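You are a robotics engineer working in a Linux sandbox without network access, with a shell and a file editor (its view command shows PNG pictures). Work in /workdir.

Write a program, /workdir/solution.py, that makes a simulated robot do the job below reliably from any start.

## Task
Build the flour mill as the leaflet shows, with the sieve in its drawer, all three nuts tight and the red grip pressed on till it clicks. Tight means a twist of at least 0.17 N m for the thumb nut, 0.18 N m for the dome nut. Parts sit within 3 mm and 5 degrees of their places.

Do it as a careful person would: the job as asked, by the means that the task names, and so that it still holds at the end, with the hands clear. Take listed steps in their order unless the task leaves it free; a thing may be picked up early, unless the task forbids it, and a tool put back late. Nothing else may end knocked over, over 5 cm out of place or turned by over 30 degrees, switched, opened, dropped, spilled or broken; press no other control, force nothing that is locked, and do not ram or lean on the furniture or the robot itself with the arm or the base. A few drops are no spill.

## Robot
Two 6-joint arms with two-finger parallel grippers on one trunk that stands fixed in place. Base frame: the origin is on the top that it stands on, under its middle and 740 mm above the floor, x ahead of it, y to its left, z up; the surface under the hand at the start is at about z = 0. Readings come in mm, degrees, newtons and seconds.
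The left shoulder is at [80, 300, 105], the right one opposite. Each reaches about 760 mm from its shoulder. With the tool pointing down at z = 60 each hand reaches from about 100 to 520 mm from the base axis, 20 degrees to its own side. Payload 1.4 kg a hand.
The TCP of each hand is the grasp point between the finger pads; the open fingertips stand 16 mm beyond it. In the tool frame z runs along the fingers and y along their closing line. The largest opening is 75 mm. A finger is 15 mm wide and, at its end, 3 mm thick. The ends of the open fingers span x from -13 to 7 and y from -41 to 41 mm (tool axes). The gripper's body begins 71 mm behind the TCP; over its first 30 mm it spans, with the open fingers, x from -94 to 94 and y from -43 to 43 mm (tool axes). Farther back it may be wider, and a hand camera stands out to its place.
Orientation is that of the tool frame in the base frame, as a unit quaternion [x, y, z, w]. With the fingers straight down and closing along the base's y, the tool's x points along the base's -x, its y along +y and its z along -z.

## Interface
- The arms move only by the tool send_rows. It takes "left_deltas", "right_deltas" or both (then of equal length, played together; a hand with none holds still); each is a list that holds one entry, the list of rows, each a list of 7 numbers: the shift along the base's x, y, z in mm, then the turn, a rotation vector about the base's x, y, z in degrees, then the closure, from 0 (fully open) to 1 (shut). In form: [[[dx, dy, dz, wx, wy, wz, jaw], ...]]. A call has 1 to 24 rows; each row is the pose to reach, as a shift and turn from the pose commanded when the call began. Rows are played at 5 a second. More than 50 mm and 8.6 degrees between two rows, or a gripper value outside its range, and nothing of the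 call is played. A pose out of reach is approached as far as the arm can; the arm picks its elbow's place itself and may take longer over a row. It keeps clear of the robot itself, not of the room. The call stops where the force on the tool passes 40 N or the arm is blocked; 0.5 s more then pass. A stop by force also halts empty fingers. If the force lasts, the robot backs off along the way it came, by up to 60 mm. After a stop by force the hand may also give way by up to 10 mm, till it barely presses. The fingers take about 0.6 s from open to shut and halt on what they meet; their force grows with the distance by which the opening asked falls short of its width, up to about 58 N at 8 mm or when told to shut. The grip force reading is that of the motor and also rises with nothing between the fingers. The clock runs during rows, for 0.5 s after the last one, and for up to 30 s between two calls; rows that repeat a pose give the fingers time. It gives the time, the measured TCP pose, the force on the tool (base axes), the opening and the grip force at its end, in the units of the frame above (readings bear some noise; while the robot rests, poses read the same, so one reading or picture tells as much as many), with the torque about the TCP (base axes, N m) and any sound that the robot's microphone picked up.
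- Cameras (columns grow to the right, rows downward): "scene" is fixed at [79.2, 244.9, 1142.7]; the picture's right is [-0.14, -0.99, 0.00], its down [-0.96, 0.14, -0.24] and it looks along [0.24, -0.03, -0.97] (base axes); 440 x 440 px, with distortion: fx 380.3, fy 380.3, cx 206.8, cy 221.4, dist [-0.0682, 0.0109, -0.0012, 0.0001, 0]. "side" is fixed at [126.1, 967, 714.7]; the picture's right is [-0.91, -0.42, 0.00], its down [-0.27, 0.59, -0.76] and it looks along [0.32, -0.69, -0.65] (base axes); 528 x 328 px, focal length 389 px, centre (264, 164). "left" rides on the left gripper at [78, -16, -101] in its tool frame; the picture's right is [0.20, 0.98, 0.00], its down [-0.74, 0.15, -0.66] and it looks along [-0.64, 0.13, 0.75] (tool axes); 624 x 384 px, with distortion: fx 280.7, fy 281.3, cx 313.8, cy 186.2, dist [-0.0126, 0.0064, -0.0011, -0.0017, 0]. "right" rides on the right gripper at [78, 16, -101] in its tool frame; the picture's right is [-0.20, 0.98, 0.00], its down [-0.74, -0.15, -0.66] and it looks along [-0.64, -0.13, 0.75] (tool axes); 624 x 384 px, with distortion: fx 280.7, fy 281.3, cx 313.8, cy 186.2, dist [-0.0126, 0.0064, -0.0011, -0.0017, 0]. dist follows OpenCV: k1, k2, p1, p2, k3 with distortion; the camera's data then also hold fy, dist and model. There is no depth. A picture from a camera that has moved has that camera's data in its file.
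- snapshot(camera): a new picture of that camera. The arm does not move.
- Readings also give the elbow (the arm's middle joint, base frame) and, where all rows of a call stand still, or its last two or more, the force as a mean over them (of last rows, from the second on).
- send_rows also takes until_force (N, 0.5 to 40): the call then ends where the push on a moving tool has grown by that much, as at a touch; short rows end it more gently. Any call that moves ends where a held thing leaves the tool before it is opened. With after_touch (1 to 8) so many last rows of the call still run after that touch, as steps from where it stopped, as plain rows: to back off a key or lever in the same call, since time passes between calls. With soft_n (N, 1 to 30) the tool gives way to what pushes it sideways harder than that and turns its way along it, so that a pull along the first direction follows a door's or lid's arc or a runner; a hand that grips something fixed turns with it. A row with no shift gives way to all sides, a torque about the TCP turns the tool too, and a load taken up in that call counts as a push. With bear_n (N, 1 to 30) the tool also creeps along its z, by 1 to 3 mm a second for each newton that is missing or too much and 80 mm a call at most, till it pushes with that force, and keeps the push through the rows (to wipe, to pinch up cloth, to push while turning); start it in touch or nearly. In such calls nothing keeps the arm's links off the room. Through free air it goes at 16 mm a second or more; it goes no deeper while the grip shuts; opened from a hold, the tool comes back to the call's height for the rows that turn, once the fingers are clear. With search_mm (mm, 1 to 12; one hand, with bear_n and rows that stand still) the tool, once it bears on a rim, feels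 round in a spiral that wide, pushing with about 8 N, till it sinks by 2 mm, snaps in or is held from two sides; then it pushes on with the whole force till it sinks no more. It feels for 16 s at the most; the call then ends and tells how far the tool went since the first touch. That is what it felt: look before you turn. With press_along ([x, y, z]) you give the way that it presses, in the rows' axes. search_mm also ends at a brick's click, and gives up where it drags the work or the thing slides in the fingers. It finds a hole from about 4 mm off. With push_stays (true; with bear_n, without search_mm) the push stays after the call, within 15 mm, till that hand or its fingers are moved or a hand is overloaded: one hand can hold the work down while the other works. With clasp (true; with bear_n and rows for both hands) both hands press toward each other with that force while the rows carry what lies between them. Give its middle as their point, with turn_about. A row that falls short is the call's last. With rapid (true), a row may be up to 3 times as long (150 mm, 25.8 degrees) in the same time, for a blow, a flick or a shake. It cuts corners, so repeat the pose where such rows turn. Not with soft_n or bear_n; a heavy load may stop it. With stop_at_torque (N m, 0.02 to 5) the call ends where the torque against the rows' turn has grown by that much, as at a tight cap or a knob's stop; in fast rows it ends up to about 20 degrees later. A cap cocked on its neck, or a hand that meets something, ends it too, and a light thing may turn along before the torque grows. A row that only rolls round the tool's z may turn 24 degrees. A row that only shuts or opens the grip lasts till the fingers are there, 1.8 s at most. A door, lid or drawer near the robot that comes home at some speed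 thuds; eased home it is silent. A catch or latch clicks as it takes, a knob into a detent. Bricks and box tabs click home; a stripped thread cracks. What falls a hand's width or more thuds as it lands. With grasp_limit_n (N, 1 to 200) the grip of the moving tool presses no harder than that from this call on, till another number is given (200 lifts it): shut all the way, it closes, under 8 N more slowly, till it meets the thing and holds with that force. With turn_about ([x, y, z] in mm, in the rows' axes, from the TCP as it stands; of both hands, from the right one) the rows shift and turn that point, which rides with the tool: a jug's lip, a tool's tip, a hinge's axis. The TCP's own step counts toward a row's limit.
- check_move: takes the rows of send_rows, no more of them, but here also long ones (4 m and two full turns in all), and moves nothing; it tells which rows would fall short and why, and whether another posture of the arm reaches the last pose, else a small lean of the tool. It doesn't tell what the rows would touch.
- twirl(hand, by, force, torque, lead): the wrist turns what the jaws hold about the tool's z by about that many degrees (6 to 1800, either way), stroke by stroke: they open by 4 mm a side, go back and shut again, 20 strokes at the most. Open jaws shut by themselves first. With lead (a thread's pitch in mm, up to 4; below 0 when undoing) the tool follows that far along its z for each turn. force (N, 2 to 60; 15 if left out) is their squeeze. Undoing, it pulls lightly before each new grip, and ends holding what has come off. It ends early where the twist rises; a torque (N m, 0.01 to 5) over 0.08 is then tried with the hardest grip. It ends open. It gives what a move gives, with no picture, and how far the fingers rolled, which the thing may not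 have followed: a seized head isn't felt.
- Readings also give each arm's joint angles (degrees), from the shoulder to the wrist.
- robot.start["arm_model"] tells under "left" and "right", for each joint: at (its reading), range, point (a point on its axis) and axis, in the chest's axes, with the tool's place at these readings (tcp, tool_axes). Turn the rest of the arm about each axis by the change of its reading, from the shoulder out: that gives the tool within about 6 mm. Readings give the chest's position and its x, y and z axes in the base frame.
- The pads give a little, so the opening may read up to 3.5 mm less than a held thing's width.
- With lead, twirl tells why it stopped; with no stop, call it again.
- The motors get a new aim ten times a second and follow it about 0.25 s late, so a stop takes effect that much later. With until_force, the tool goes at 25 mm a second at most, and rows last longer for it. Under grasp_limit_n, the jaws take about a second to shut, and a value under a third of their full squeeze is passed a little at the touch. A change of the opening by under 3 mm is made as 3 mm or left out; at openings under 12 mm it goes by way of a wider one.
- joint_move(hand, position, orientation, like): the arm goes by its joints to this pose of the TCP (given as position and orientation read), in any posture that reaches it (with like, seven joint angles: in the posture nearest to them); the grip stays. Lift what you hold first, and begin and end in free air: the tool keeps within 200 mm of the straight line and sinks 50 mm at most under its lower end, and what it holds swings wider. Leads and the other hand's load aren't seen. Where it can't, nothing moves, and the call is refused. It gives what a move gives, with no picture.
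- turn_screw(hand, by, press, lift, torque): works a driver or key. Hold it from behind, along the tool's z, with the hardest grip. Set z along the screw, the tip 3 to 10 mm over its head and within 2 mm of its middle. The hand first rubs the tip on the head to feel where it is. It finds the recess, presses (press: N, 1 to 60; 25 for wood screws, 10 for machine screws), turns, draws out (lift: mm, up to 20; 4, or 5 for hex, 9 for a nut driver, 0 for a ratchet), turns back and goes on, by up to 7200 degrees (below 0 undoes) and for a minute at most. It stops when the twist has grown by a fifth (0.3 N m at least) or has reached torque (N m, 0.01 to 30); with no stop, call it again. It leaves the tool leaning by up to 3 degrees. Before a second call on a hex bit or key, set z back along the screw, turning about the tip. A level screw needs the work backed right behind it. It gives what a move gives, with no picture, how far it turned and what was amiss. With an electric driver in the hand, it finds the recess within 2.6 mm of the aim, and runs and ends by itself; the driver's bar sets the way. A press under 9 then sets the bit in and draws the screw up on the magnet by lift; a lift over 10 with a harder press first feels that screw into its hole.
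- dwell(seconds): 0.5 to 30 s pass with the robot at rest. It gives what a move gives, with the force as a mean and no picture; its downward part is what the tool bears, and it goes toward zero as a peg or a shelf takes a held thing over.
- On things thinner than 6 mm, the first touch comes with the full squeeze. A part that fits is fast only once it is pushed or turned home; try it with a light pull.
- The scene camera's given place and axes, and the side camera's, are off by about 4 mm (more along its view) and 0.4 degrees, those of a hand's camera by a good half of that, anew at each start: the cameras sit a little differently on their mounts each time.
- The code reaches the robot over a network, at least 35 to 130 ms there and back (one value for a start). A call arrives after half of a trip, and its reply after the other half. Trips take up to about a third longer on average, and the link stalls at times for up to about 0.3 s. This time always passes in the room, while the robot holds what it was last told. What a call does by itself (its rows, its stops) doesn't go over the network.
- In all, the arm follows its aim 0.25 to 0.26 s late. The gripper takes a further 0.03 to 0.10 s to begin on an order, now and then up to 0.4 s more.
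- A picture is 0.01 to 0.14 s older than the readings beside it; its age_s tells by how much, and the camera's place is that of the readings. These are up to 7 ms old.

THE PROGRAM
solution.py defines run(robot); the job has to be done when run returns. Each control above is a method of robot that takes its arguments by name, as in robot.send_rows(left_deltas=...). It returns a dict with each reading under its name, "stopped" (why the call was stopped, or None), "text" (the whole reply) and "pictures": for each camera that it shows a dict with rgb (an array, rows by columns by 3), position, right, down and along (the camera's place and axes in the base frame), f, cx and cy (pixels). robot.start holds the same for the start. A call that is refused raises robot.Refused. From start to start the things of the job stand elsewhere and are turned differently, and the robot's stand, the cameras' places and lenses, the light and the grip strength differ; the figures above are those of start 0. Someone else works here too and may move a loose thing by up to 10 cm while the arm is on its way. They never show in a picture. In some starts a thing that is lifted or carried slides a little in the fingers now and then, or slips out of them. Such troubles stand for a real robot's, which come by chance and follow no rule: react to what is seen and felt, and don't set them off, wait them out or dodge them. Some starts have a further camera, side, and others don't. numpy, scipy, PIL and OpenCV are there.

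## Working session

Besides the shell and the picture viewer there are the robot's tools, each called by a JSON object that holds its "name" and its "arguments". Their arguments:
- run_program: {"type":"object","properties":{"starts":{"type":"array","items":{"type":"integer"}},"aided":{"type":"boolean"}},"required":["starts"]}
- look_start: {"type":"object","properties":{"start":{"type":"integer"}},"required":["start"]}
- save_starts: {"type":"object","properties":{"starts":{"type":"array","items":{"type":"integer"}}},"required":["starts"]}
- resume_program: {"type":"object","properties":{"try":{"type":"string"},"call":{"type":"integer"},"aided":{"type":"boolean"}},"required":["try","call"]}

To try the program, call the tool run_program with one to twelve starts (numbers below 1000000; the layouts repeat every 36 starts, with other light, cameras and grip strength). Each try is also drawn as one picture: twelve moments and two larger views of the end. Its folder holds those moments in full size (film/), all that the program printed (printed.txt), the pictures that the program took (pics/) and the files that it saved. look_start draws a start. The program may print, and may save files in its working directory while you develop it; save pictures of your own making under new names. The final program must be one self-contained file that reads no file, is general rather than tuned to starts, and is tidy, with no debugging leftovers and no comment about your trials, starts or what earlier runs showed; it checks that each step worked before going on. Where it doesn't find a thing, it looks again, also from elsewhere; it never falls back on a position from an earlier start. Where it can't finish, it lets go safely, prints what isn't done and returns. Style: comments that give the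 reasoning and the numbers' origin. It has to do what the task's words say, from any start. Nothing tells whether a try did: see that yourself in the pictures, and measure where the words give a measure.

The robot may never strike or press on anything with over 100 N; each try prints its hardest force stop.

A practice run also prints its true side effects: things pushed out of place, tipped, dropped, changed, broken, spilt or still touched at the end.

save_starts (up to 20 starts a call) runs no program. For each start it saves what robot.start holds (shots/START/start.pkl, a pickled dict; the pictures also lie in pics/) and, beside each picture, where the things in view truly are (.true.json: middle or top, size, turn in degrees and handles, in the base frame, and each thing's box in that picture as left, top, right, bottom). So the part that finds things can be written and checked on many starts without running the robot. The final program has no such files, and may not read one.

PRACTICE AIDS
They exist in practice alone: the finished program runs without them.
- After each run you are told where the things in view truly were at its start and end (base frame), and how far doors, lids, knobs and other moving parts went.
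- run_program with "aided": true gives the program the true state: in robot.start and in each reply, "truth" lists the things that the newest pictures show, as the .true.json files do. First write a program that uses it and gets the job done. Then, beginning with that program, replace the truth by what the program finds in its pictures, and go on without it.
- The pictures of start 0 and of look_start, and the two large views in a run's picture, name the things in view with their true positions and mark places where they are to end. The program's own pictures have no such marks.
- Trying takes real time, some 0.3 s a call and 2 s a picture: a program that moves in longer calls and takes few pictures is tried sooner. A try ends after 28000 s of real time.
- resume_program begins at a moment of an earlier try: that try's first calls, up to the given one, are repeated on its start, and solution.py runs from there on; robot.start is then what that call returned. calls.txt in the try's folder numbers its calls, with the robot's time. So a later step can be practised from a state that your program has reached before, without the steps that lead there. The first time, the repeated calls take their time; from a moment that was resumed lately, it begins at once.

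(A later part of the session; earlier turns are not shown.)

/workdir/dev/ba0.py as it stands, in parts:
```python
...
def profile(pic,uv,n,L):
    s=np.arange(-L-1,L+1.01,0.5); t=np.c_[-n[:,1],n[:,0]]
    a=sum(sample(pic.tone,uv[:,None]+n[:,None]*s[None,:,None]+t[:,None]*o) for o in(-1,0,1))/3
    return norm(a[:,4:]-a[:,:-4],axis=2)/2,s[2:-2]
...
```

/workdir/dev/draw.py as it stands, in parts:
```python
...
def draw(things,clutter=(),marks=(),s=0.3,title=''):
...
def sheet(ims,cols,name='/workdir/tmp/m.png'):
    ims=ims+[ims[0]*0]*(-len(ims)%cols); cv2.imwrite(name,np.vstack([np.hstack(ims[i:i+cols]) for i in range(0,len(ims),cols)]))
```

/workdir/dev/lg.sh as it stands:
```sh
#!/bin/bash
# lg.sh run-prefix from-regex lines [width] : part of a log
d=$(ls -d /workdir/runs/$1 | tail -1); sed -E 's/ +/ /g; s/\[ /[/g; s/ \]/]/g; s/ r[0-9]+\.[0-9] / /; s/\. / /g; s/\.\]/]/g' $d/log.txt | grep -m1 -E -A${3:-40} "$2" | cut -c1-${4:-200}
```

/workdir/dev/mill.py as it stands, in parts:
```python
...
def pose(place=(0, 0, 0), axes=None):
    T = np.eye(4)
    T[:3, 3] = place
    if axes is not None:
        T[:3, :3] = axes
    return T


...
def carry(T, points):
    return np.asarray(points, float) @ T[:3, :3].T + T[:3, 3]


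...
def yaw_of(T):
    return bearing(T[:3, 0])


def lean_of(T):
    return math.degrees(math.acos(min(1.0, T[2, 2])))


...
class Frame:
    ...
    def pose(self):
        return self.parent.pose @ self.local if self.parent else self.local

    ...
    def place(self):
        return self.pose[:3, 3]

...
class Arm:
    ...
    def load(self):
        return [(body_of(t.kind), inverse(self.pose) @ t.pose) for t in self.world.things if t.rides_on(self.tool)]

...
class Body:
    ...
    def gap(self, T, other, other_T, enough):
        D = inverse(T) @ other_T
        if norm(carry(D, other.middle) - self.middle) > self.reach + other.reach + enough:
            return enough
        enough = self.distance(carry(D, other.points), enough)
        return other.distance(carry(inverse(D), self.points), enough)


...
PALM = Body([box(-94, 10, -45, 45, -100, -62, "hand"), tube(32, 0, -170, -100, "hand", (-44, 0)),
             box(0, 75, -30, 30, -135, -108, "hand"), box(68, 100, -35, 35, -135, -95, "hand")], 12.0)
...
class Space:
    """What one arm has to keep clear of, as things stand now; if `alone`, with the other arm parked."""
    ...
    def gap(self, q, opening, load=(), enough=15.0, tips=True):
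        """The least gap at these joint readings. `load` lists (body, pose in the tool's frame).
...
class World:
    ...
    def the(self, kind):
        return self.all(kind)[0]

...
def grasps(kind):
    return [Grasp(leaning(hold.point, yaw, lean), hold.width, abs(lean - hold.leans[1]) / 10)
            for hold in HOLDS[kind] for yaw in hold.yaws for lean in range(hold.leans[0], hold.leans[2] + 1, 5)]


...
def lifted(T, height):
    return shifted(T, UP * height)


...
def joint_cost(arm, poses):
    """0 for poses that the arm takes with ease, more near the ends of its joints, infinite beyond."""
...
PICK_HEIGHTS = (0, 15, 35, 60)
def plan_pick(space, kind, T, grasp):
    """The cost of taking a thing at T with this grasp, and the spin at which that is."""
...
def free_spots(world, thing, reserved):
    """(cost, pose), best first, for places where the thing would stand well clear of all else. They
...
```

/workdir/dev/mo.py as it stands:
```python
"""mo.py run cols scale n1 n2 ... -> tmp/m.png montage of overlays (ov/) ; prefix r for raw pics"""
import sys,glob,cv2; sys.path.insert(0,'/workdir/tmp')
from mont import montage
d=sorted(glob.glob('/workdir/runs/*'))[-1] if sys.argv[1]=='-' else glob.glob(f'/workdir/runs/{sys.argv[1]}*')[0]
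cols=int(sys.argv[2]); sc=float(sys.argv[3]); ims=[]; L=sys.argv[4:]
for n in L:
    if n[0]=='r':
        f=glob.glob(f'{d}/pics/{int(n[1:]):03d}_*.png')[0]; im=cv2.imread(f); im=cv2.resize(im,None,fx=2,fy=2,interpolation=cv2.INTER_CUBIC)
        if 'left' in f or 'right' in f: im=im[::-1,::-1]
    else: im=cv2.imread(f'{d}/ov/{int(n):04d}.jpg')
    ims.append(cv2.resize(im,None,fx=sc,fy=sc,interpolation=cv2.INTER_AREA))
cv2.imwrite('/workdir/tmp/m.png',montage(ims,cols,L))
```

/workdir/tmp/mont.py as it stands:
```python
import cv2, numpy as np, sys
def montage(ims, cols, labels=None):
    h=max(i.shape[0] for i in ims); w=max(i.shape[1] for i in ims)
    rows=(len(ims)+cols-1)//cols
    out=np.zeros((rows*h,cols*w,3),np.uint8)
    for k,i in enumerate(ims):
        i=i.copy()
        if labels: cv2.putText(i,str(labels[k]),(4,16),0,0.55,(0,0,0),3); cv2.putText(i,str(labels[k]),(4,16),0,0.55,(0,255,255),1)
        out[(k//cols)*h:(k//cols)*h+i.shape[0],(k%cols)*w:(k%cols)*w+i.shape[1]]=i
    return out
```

View /workdir/tmp/m.png

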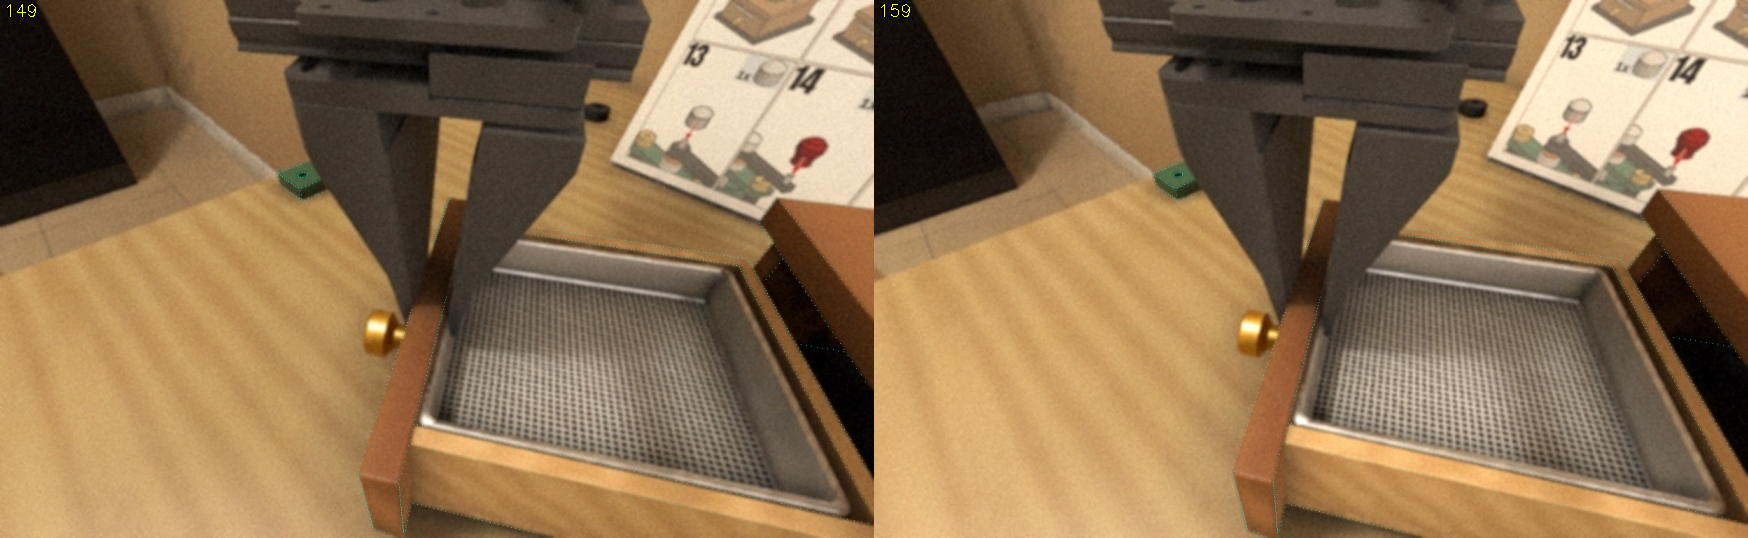

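View /workdir/runs/043_start0/film/11_637s.png

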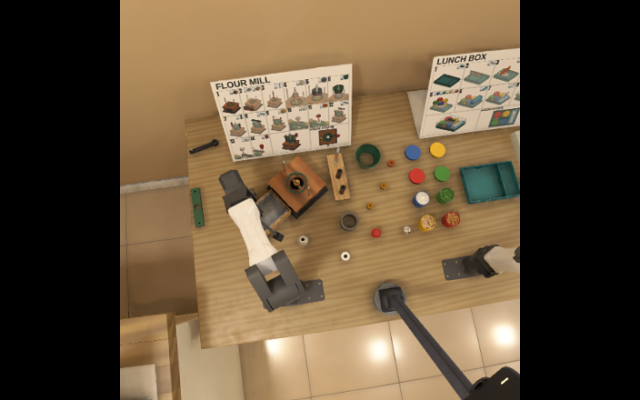

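```bash
cd /workdir && grep -n -E '^===|\* (drawer|home|site|way|spot|case)' runs/043_start42/log.txt | sed -E 's/ +/ /g' | cut -c1-150 | head -50; dev/lg.sh 043_start42 '=== 4 ' 48 190
```

```text
1:=== 0 finding the parts
40:=== 1 the sieve
41: * way sieve 5.5 left 15 [np.float64(4.5)]
76:=== 2 the drawer
77: * site 8.2 [420.3 31.4] -88 to [388.3 143.4] -70 []
89: * case [-31.9 104.7 -0. ] 18 12
92: * case [-10.2 44.2 -0. ] 7 12
95: * case [ 6.1 -4. -0. ] 0 12
98: * case [ 6.5 -4.9 -0. ] -1 12
101: * case [ 6.2 -4.1 -0. ] -1 12
104: * case [ 6. -3.6 -0. ] -1 12
107: * case [ 5.8 -3.2 -0. ] -1 12
110: * case [ 5.4 -3.4 -0. ] -1 12
113: * case [ 5.1 -3. -0. ] -1 12
116: * case [ 4.9 -2.2 -0. ] -1 12
125: * site 0.9 [383.4 144.6] -70 to [383.4 144.6] -70 []
126: * way drawer inf left None [np.float64(0.9)]
127: * spot drawer left [ 260. -197.3] -150 50.3
151: * way drawer 6.0 right 20 [np.float64(0.8)]
170: * drawer [ 7.3 -139.4 12.5 -1.6 -1.5 -0.2]
173: * drawer [ 5. -131.2 -5.2 -1.1 -1.1 0.2]
184: * drawer [ 6.4 -128.8 -8.9 -1.8 -1.1 -0.1]
195: * drawer [ 6.7 -129.9 -11. -1.9 -1.5 0.2]
206: * drawer [ 4.6 -122. -1.8 0.5 0. -0.1]
214: * drawer [ 0.2 -79.2 -1.1 -0.3 0.1 0.1]
217: * drawer [ -0.4 -56.4 -0.2 -0.1 -0.3 -0.2]
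220: * drawer [ 0.9 -32.4 -0.6 -0. -0.4 0.1]
235: * home True [ 1. 0.3 0.1 -0.1 0.2 -0. ]
238:=== 3 the shaft
239: * way shaft 1.3 left 35 [np.float64(0.1)]
280:=== 4 the cone
281: * way cone 6.7 left 40 [np.float64(5.0)]
357:=== 5 the ring
358: * way ring 5.5 left 50 [np.float64(5.3)]
=== 4 the cone
 * way cone 6.7 left 40 [np.float64(5.0)]
219 t=380.9 l 1 d [0 0 0 0 0 0] j0.31 got [0.1 -0.1 0.2] [0 0 0] z 188.6 w 50.9 0.0 F [-0.5 0.3 -0.9] M [0.01, -0.02, -0.01] 
220 t=385.8 l 18 d [28.3 -354.8 -94.6 -5.8 -3.9 8.9] j0.31 got [28.3 -355.4 -92] [-5.8 -3.8 9] z 96.6 w 50.9 0.0 F [-1 1.4 -0.4] M [-0.03, 0.0, -0.02] 
221 look 0.9s rack n183 e0.72 f0.59 s22 d1.6 | pillar n147 e0.72 f0.56 s18 d1.4 | cone n148 e0.54 f0.48 s13 d1.4
222 t=388.6 l 5 d [2.6 -3.6 -38.1 0.2 -0.2 0.4] j0.31 {'until_force': 14} got [1.6 -3.1 -42.6] [0.8 0.1 0.3] z 54.0 w 50.9 0.0 F [1.2 -2.3 0.7] M [-0.02, 0.02, -0.03] 
223 look 0.7s rack n274 e0.79 f0.68 s24 d2.5 | cone BAD n165 e0.41 f0.06 s11 d1.5
224 t=390.6 l 4 d [0.2 1.9 -20.6 0.2 -0.1 -0.1] j0.31 {'until_force': 14} got [0.3 1.6 -20] [-0.2 -0.1 0.1] z 34.0 w 50.9 0.1 F [4.5 -8.2 1.7] M [0.04, 0.1, -0.01] 
225 look 0.7s rack n309 e0.80 f0.57 s13 d1.9 | cone n167 e0.63 f-0.02 s28 d2.1
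226 t=391.9 l 2 d [1.1 0.6 0.6 0 0 0] j0.31 got [0.1 0.1 -0.5] [0 0 0] z 33.5 w 50.9 0.4 F [1.5 -2.5 0.6] M [0.01, 0.05, 0.0] 
227 t=392.9 l 2 d [1 0.7 1.2 0 0 0] j0.31 got [0.8 1.5 0.8] [0.1 -0 0] z 34.3 w 50.9 0.1 F [0.9 -4 -0.2] M [0.0, 0.01, 0.02] 
228 t=393.9 l 1 d [0 0 0 0 0 0] j1.00 got [0.6 0.2 1.9] [-0.2 -0 -0.2] z 36.2 w 34.0 53.2 F [-2 2.9 -0.4] M [0.06, 0.03, 0.04] 
229 look 0.8s cone BAD n156 e0.57 f-0.04 s5 d1.4
230 t=395.7 l 4 d [-2.3 0.5 27 -0 0.1 0.1] j1.00 got [-1.2 1.8 28.7] [0.3 0.2 -0] z 64.9 w 34.0 52.8 F [-4.5 8 -2.1] M [-0.07, -0.04, 0.02] 
231 look 0.7s cone n155 e0.66 f0.03 s5 d1.8
232 t=401.4 l 21 d [-33.5 349.5 178.7 0.8 1.6 35.6] j1.00 got [-34.5 347.3 177.3] [0.8 1.6 35.7] z 242.2 w 34.0 53.3 F [1.1 -0.8 0.4] M [-0.01, -0.03, -0.03] 
233 look 0.9s leaflet n171 e0.87 f0.34 s35 d7.0 | case BAD n163 e0.37 f0.57 s20 d2.4 | cone n156 e0.65 f0.38 s4 d1.2 | crank BAD n132 e0.31 f0.15 s2 d0.8 | shaft n126 e0.65 f-1.00 s17 d1.8
234 look 1.1s leaflet n166 e0.86 f0.35 s8 d0.9 | case n153 e0.47 f0.59 s4 d8.2 | cone n154 e0.67 f0.37 s3 d1.1 | crank BAD n130 e0.30 f0.14 s4 d0.9
235 t=403.7 l 4 d [-10.7 -5.5 -6.1 -0.1 -1.9 -0.2] j1.00 got [-9.3 -4.1 -6.6] [0.3 -1.2 -0.3] z 235.6 w 34.0 53.1 F [0.8 -0.5 0] M [0.01, 0.01, -0.01] 
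236 look 0.9s leaflet n173 e0.85 f0.32 s8 d1.3 | case n188 e0.43 f0.58 s7 d1.4 | cone n154 e0.67 f0.33 s3 d1.0 | crank BAD n128 e0.33 f0.15 s2 d0.8 | shaft BAD n118 e0.16 f-1.00 s1 d0.3
237 t=405.2 l 2 d [-1.5 -2 -2 -0 0 -0] j1.00 got [-1.8 -2 -2.4] [0.1 0.2 -0.2] z 233.2 w 34.0 53.4 F [1 -0.3 -0.3] M [0.02, 0.03, 0.0] 
 * aligned [-0.6 -0.3 1.7 0.4 0.8 -0.2]
238 t=407.4 l 8 d [0 0 -10 0 0 0] j1.00 got [2.1 -1.1 -4.6] [-0.8 -1.2 0.1] z 228.6 w 34.0 52.5 F [0.9 -1 1.8] M [0.01, 0.02, 0.02] 
 * sank to [1.9 -1.7 -2.9 -0.5 -0.4 -0.1]
239 t=412.8 l 24 d [0 0 0 0 0 0] j1.00 got [1.4 -1 0.2] [-0 -0.4 0.1] z 228.8 w 34.0 53.4 F [2.9 -2.7 1.9] M [0.01, -0.04, -0.01] 
 * felt [3.3 -2.8 -2.7 -0.5 -0.7 0]
240 t=414.0 l 3 d [-1.4 0.6 9.8 0.2 0.3 -0] j1.00 got [-4.3 3.3 5] [0.8 1.2 0.1] z 233.8 w 34.0 52.7 F [-1 0.7 -2.6] M [-0.02, -0.01, 0.02] 
241 look 1.0s leaflet n176 e0.83 f0.29 s9 d2.4 | case n206 e0.44 f0.60 s2 d0.9 | cone n154 e0.66 f0.28 s2 d0.8 | crank BAD n131 e0.32 f0.15 s2 d0.7 | shaft BAD n120 e0.17 f-1.00 s1 d0.2
242 t=415.5 l 2 d [0.8 -0.8 0 0 0 -0] j1.00 got [0.5 -0.4 0.1] [-0.1 -0 -0.1] z 233.9 w 34.0 52.8 F [-1.6 1.1 -1.3] M [0.01, -0.07, 0.0] 
 * aligned [-0.2 -0 2.3 0.1 0.5 -0.2]
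243 t=417.7 l 8 d [0 0 -10 0 0 0] j1.00 got [3.4 -2.2 -5.2] [-0.7 -0.7 0.2] z 228.7 w 34.0 52.8 F [2.8 -3.1 2.8] M [-0.05, -0.03, -0.01] 
 * sank to [3.3 -2.5 -2.9 -0.5 -0.1 0]
244 t=423.2 l 24 d [0 0 0 0 0 0] j1.00 got [0.4 0.2 -0.3] [0.4 -0.4 0.3] z 228.4 w 34.0 53.1 F [1.7 -1.3 2.3] M [-0.01, -0.07, -0.01] 
 * felt [3.9 -2.1 -3.2 -0.1 -0.6 0.3]
245 t=425.0 l 6 d [-2.7 1.9 -23.8 0.1 0.6 -0.3] j1.00 got [1.4 -0.3 -1.4] [-2.1 -3.2 -0.3] z 227.0 w 34.0 52.9 F [-1.9 -0.2 8.2] M [0.1, -0.02, 0.03] 
246 look 0.9s leaflet n184 e0.80 f0.32 s4 d1.7 | case n183 e0.54 f0.65 s16 d2.0 | cone n154 e0.70 f0.27 s1 d0.8 | crank BAD n137 e0.31 f0.20 s1 d0.5
247 t=426.7 l 3 d [-5.2 0.8 -26.4 2.1 4 -0.2] j1.00 got [0.7 -1 -3.2] [-0.1 -0.4 -0] z 223.8 w 34.0 53.5 F [-4.4 0.6 13.4] M [0.12, -0.04, -0.01] 
248 t=427.9 l 3 d [-5.9 2.1 -22.8 2.2 4.4 -0] j1.00 got [1.4 -1.8 -8.2] [0.7 1 -0.1] z 215.6 w 33.8 52.9 F [-6.6 1.6 17.1] M [0.13, -0.2, 0.02] 
249 t=429.1 l 3 d [-7.3 3.9 -14.6 1.5 3.4 0] j1.00 got [-25.5 11.4 -79.3] [8.4 15.6 -0.8] z 136.3 w 33.8 52.9 F [1.7 -1.8 -0.8] M [0.01, -0.09, 0.0] 
250 t=430.9 l 6 d [18.6 -7.5 64.6 -6.9 -12.2 0.9] j1.00 got [13.5 -6.8 61.6] [-7.4 -11 0.9] z 197.9 w 33.8 53.9 F [-0.7 -0.2 -1.6] M [-0.01, -0.01, -0.03] 
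251 t=431.9 l 2 d [5.3 -0.7 3 0.5 -1.1 0.1] j1.00 got [2.5 1.9 2.5] [0.3 -0.5 0.3] z 200.4 w 33.8 53.0 F [-2.3 1 -1.9] M [-0.03, -0.01, 0.02] 
252 t=432.9 l 2 d [2.2 -1.8 0.3 0 0 -0] j1.00 got [1.2 -1.5 0] [0.1 0.1 -0.2] z 200.4 w 33.8 53.1 F [-3.3 0.8 -2.3] M [0.01, -0.06, 0.06] 
 * aligned [-2.1 1.2 2 -0.1 0.8 0.1]
253 t=435.2 l 8 d [0 0 -10 0 0 0] j1.00 got [-0.4 0.1 -7.8] [0.2 0.3 -0] z 192.6 w 33.8 53.5 F [-1.7 -0.6 1.7] M [0.04, -0.03, 0.06] 
 * sank to [-2.5 1.6 -5.8 0.1 1 0]
254 t=438.6 l 14 d [4.5 -1.1 -50.1 -0.1 -1 0] j1.00 got [-0.7 -3.4 -48.5] [0 -0.6 -0.9] z 144.1 w 33.8 53.1 F [-4.5 -1 1.1] M [0.1, -0.02, 0.03] 
255 t=439.6 l 2 d [0 0 -2.7 0 0 0] j1.00 got [0.5 -1.2 -3.6] [-0.2 0.1 -0.1] z 140.5 w 33.8 52.8 F [-3.7 -1 1.4] M [0.06, -0.05, 0.05] 
256 look 1.1s case BAD n658 e0.38 f0.57 s10 d1.9 | leaflet n102 e0.77 f0.32 s23 d4.0 | cone BAD n130 e0.23 f0.10 s1 d0.3
 * end [-6.6 -2.3 -1.1 0.1 0.8 -0.5]
```

```bash
cd /workdir && export PYTHONPATH=$PYTHONPATH:/workdir/tmp:/workdir/dev:/workdir/src OMP_NUM_THREADS=1; dev/lg.sh 043_start42 '=== 3 ' 42 190 | tail -28; python dev/mo.py 043_start42 2 0.7 233 234 236 246
```

```text
198 t=352.5 l 5 d [-1.4 0.6 31.3 -0.1 -0.1 0.2] j1.00 got [-1.8 3.2 25.5] [0.6 0.5 -0] z 126.5 w 11.0 52.8 F [-1.6 2.4 -1.5] M [-0.04, -0.03, 0.03] 
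199 look 0.8s shaft n166 e0.71 f-1.00 s1 d0.7
200 t=358.4 l 21 d [-79.1 249 60.2 0.8 -0.5 5.5] j1.00 got [-80.2 249.2 60] [1.1 0.2 6] z 186.5 w 11.0 53.2 F [0.8 0.2 -1.1] M [0.03, 0.03, 0.04] 
201 look 1.1s case n486 e0.66 f0.54 s9 d3.8 | leaflet n233 e0.65 f0.51 s19 d3.2 | rack n159 e0.74 f0.42 s8 d1.3 | shaft n188 e0.64 f-1.00 s1 d0.2
202 t=360.3 l 3 d [2 -3 -6.8 -0.3 -0.3 -0] j1.00 got [2.3 -2.7 -5.3] [-0.6 -0.6 -0.4] z 181.2 w 11.0 53.1 F [-0.4 -0.1 -0.5] M [0.01, 0.04, 0.04] 
203 look 1.0s case n498 e0.66 f0.53 s5 d0.9 | leaflet n232 e0.65 f0.47 s6 d0.9 | rack n160 e0.74 f0.43 s6 d0.8 | shaft n191 e0.64 f-1.00 s0 d0.1
204 t=362.0 l 2 d [-1.2 -0.6 -4.2 -0 0 0] j1.00 got [-1 -1 -5.6] [0.3 0.3 -0.1] z 175.6 w 11.0 53.4 F [0.9 0.1 -0.6] M [0.0, 0.05, -0.05] 
205 t=363.0 l 2 d [0.7 0.5 1.8 0 0 -0] j1.00 got [0.3 0.6 0] [-0 0 0.1] z 175.6 w 11.0 52.9 F [-0.7 1.2 -2] M [-0.03, -0.02, -0.05] 
206 t=364.0 l 2 d [0.4 -0.1 1.8 0 0 -0] j1.00 got [0.7 -0.6 2.9] [-0.1 -0.4 -0.1] z 178.5 w 11.0 53.1 F [-1.3 0.2 -2.1] M [0.0, 0.0, 0.05] 
207 t=365.0 l 2 d [-0.5 0.4 -0.7 0 0 -0] j1.00 got [0.2 0.5 0] [0 0 0] z 178.5 w 11.0 53.0 F [0.3 -0.2 -2] M [-0.02, 0.01, 0.01] 
208 t=366.0 l 2 d [-0.7 0.1 -0.7 0 0 -0] j1.00 got [-0.4 -0.5 0.1] [0 0 0] z 178.6 w 11.0 52.7 F [3.9 -1.8 0.7] M [-0.01, 0.01, -0.01] 
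209 t=367.0 l 2 d [-0.4 0.4 -0.8 0 0 -0] j1.00 got [-0.7 1 -2.2] [0.1 0.4 0.1] z 176.4 w 11.0 53.3 F [1 -0.3 -1.2] M [0.04, 0.0, 0.0] 
 * aligned [-1 -0.1 1.4 0.1 -0.2 -0.2]
210 t=369.2 l 8 d [0 0 -10 0 0 0] j1.00 got [0.1 -0.2 -10] [0 0 0] z 166.4 w 11.0 52.9 F [1.1 -1.4 -1.2] M [-0.02, -0.03, 0.01] 
 * sank to [-1 -0.1 -8.6 0 -0.2 -0.2]
211 t=370.4 l 3 d [1 -0.8 -7.5 0.1 0.2 0.2] j1.00 got [0.1 -0.8 -5.9] [0 -0.1 -0.1] z 160.5 w 11.0 52.8 F [0.6 -0.7 -0.8] M [0.04, 0.02, 0.02] 
212 t=371.6 l 3 d [0 0 -5.5 0 0 0] j1.00 got [-0.1 0.3 -3.2] [-0.2 -0.1 0.1] z 157.3 w 11.0 53.1 F [0.5 -0.4 0.7] M [0.04, 0.04, -0.04] 
213 look 1.0s case n696 e0.65 f0.53 s2 d0.7 | leaflet n194 e0.62 f0.50 s8 d1.2 | rack n193 e0.69 f0.47 s7 d0.8 | shaft n174 e0.69 f-1.00 s0 d0.1
 * end [0.2 0 -0 0.1 -0.6 -0.3]
214 t=373.4 l 2 d [0 0 0 0 0 0] j1.00 got [0 0 0] [0 0 0] z 157.3 w 11.0 52.6 F [0 0.1 0.1] M [0.0, 0.04, -0.01] 
215 t=374.5 l 1 d [0 0 0 0 0 0] j0.75 got [-0.1 -0.1 -0.1] [0 -0 -0.1] z 157.2 w 19.0 0.1 F [-1 0.4 -0.5] M [0.02, 0.02, 0.0] 
216 t=375.5 l 2 d [-3.3 1.9 8.2 0.4 0.8 -0.2] j0.75 got [-1.3 0.5 7.7] [0.2 0.2 0] z 164.9 w 19.0 0.0 F [-1.6 1.3 -0.5] M [-0.01, -0.02, 0.0] 
217 look 1.4s case n627 e0.65 f0.51 s3 d0.7 | leaflet n191 e0.65 f0.54 s4 d0.6 | rack n188 e0.67 f0.42 s8 d0.8 | shaft n240 e0.68 f-1.00 s1 d0.4
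218 t=377.4 l 3 d [-1.1 0.7 23.2 0.1 0.2 0.1] j0.75 got [-1.2 0 23.5] [-0.2 -0.2 -0] z 188.4 w 19.0 0.1 F [-0.6 0.4 -1.4] M [-0.05, 0.0, 0.0] 
 * seated True [-0 -0.2 -0.3 -0 0.4 -0]
--- done the shaft t=377 cpu 5 | case at [387.0, 142.0, 85.0] y-70.0 t0; shaft rel(0,0,65) y-14 t0
== checkpoint 04 call 218 real 353s
=== 4 the cone
```

View /workdir/tmp/m.png

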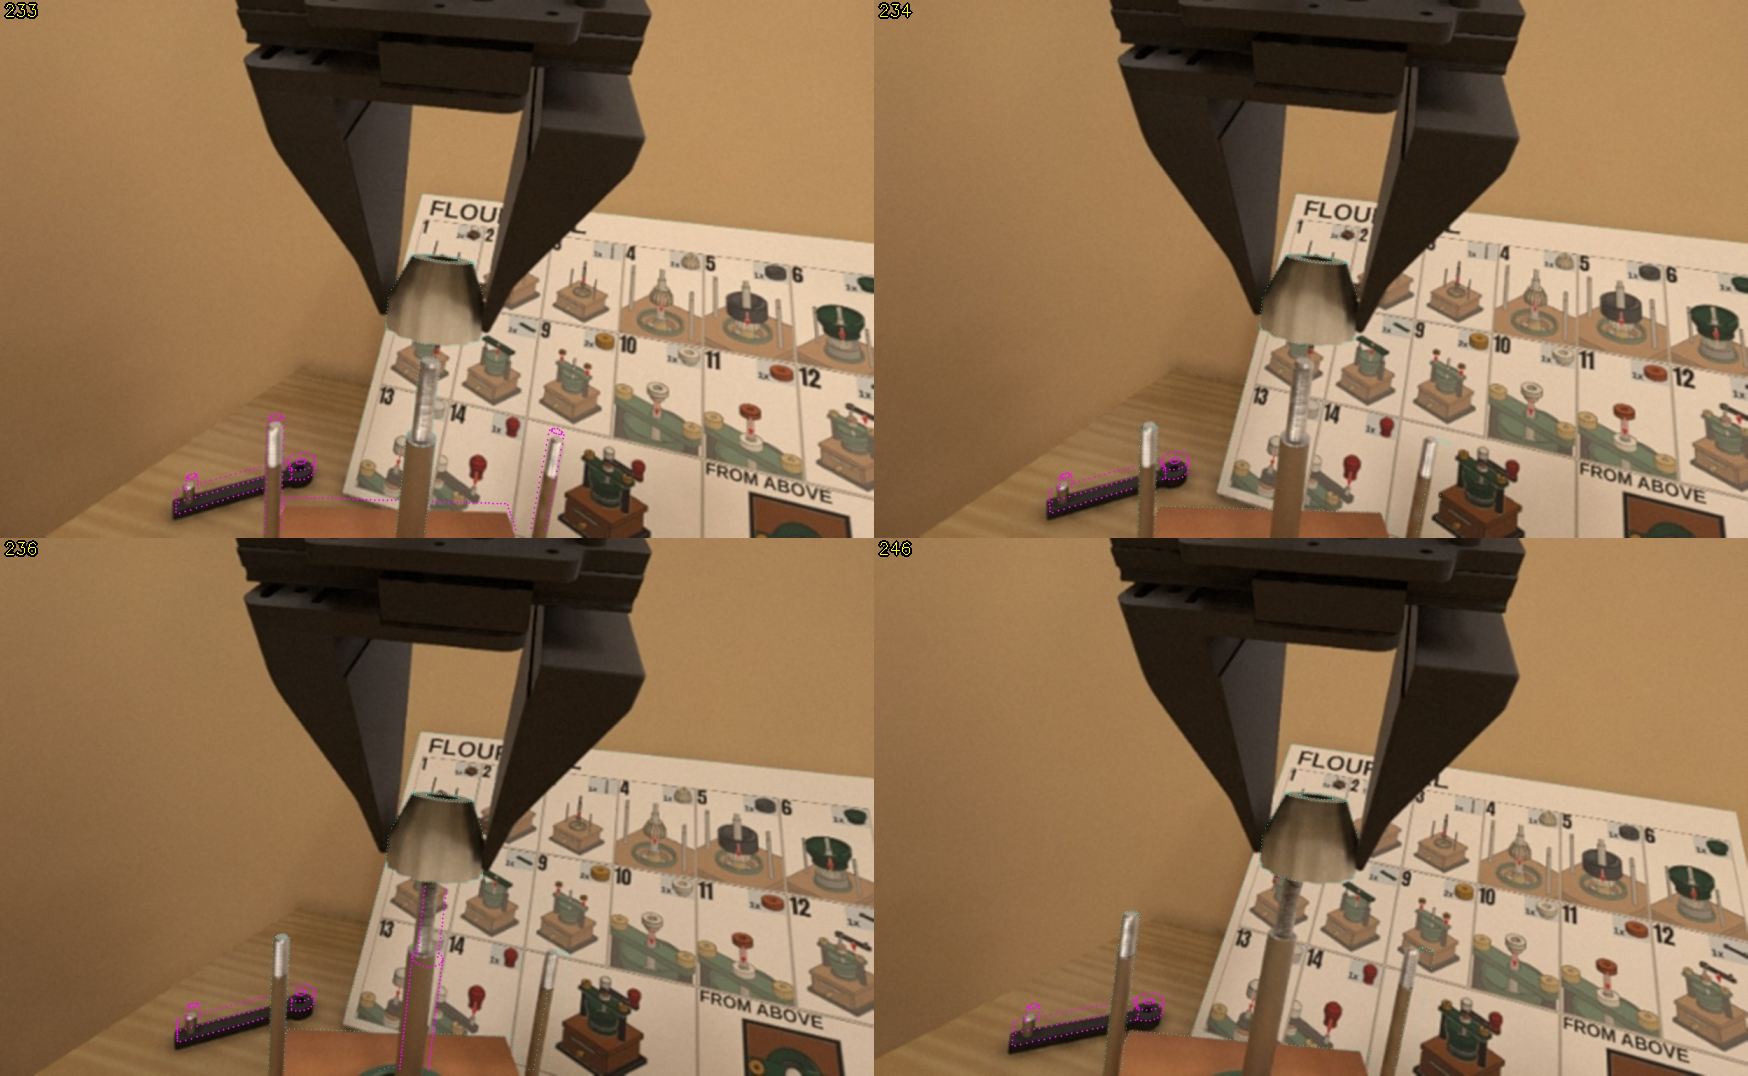

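```bash
cd /workdir && export PYTHONPATH=$PYTHONPATH:/workdir/tmp:/workdir/dev:/workdir/src OMP_NUM_THREADS=1; cat > tmp/t.py <<'EOF'
from h import *
import draw
World.note=lambda s,*a:print(*a)
n,(w,i)=pickle.load(open('/workdir/runs/043_start37/ck_01.pkl','rb'))
t=w.the('sieve')
sp=free_spots(w,t,()); print(len(sp),[(round(c,1),T[:2,3].round().tolist(),round(yaw_of(T))) for c,T in sp[:8]])
print([(t.kind,t.place[:2].round().tolist()) for t in w.things])
draw.sheet([draw.draw([(t.kind,t.pose) for t in w.things if t.known],[(b.solids[0].profile[1,0],T) for b,T in w.clutter],[('sieve',T) for c,T in sp[:200:5]],s=0.7)],1)
EOF
python tmp/t.py
```

```text
126 [(np.float64(2.4), [270.0, 80.0], 0), (np.float64(2.4), [270.0, 80.0], 180), (np.float64(2.6), [250.0, 80.0], 30), (np.float64(2.6), [250.0, 80.0], -150), (np.float64(2.8), [390.0, 180.0], -90), (np.float64(2.8), [390.0, 180.0], 90), (np.float64(2.8), [250.0, 80.0], 120), (np.float64(2.8), [250.0, 80.0], -60)]
[('leaflet', [536.0, 50.0]), ('leaflet', [523.0, -630.0]), ('case', [423.0, 29.0]), ('drawer', [241.0, 229.0]), ('sieve', [625.0, 327.0]), ('rack', [365.0, -107.0]), ('shaft', [422.0, -105.0]), ('pillar', [310.0, -109.0]), ('pillar', [366.0, -107.0]), ('cone', [224.0, -124.0]), ('ring', [145.0, 14.0]), ('hopper', [558.0, -258.0]), ('bridge', [311.0, 363.0]), ('thumb nut', [276.0, -12.0]), ('thumb nut', [134.0, -95.0]), ('bush', [227.0, -68.0]), ('spacer', [146.0, -191.0]), ('crank', [435.0, 357.0]), ('dome nut', [486.0, -114.0]), ('grip', [369.0, -288.0])]
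```

View /workdir/tmp/m.png

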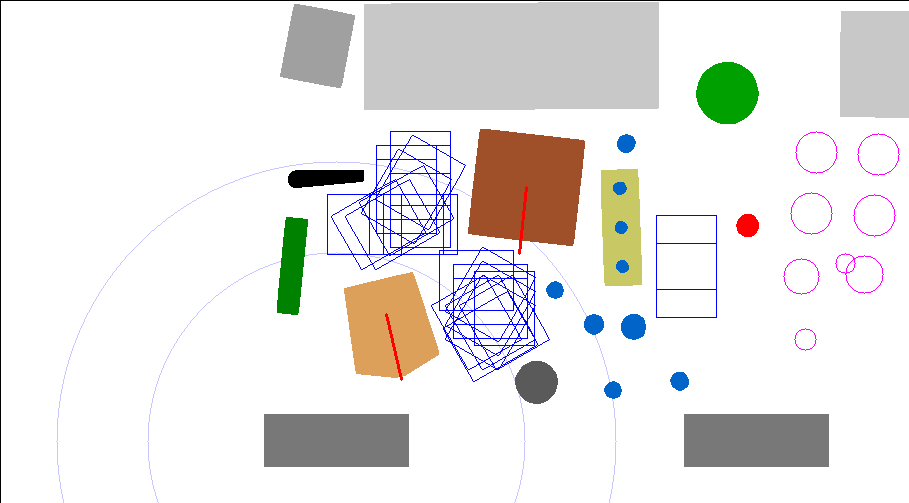

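```bash
cd /workdir && export PYTHONPATH=$PYTHONPATH:/workdir/tmp:/workdir/dev:/workdir/src OMP_NUM_THREADS=1; cat > tmp/t.py <<'EOF'
from h import *
World.note=lambda s,*a:print(*a)
n,(w,i)=pickle.load(open('/workdir/runs/043_start37/ck_01.pkl','rb'))
t=w.the('sieve'); a=w.builder; space=Space(a,[t],alone=True)
ok=[(plan_pick(space,'sieve',t.pose,g)[0],g) for g in grasps('sieve')]; ok=[x for x in ok if x[0]<99]
print([(round(c,1),g.pose[:2,3].round().tolist(),round(180-lean_of(g.pose))) for c,g in ok])
g=ok[0][1]
for c,T in free_spots(w,t,())[:40]:
    cc,qs=joint_cost(a,[lifted(T@g.pose,h) for h in PICK_HEIGHTS])
    if cc<99: print(T[:2,3],round(yaw_of(T)),round(cc,1),[round(space.gap(q,18,tips=False)) for q in qs], carry(T@g.pose,PALM.points)[:,2].min())
# leaflet fit with free pose
import glob
R=[]
for f in glob.glob('/workdir/runs/043_*/fits.pkl'):
    with open(f,'rb') as F:
        while True:
            try: d=pickle.load(F)
            except EOFError: break
            if d['kind']=='leaflet' and d['good']: R.append(d['nudge'])
R=np.array(R); print(len(R),R.mean(0),R.std(0))
EOF
python tmp/t.py
```

```text
[(np.float64(0.3), [42.0, 8.0], 40), (np.float64(0.3), [42.0, 9.0], 45)]
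[270.  80.] 0 1.0 [-13, -2, 11, 15] 32.03568971545885
[250.  80.] 30 0.4 [-5, -2, 11, 13] 32.03568971545885
[390. 180.] 90 0.3 [-3, 0, 13, 15] 32.03568971545885
[250.  80.] 120 1.5 [-1, 10, 15, 15] 32.03568971545885
[410. 180.] 90 0.2 [-7, -3, 11, 15] 32.03568971545885
[450. 180.] 90 0.2 [-10, -1, 12, 15] 32.03568971545885
[270.  80.] 90 0.8 [10, 12, 6, 0] 32.03568971545885
[230.  80.] 120 1.5 [6, 10, 15, 15] 32.03568971545885
[230.  80.] 30 0.4 [-15, -5, 5, 1] 32.03568971545885
[250.  80.] 90 0.9 [7, 1, -5, -11] 32.03568971545885
[430. 180.] 90 0.2 [-14, -3, 11, 15] 32.03568971545885
[390. 200.] 60 0.4 [-14, -3, 11, 15] 32.03568971545885
[250.  80.] 0 1.0 [-13, -3, 11, 15] 32.03568971545885
[230.  60.] 30 0.3 [-15, -5, 10, 5] 32.03568971545885
[250.  60.] 120 1.5 [0, 11, 15, 15] 32.03568971545885
[370. 200.] 0 1.4 [12, 15, 15, 15] 32.03568971545885
[370. 220.] 0 1.4 [12, 15, 15, 15] 32.03568971545885
[370. 240.] 30 1.0 [12, 15, 15, 15] 32.03568971545885
[270. 100.] 90 0.8 [4, 0, -6, -11] 32.03568971545885
[390. 200.] 90 0.2 [-7, -3, 11, 15] 32.03568971545885
156 [-0.3 -0.8  1.4 -0.  -0.  -0. ] [2.3 4.6 2.4 0.2 0.2 0.3]
```

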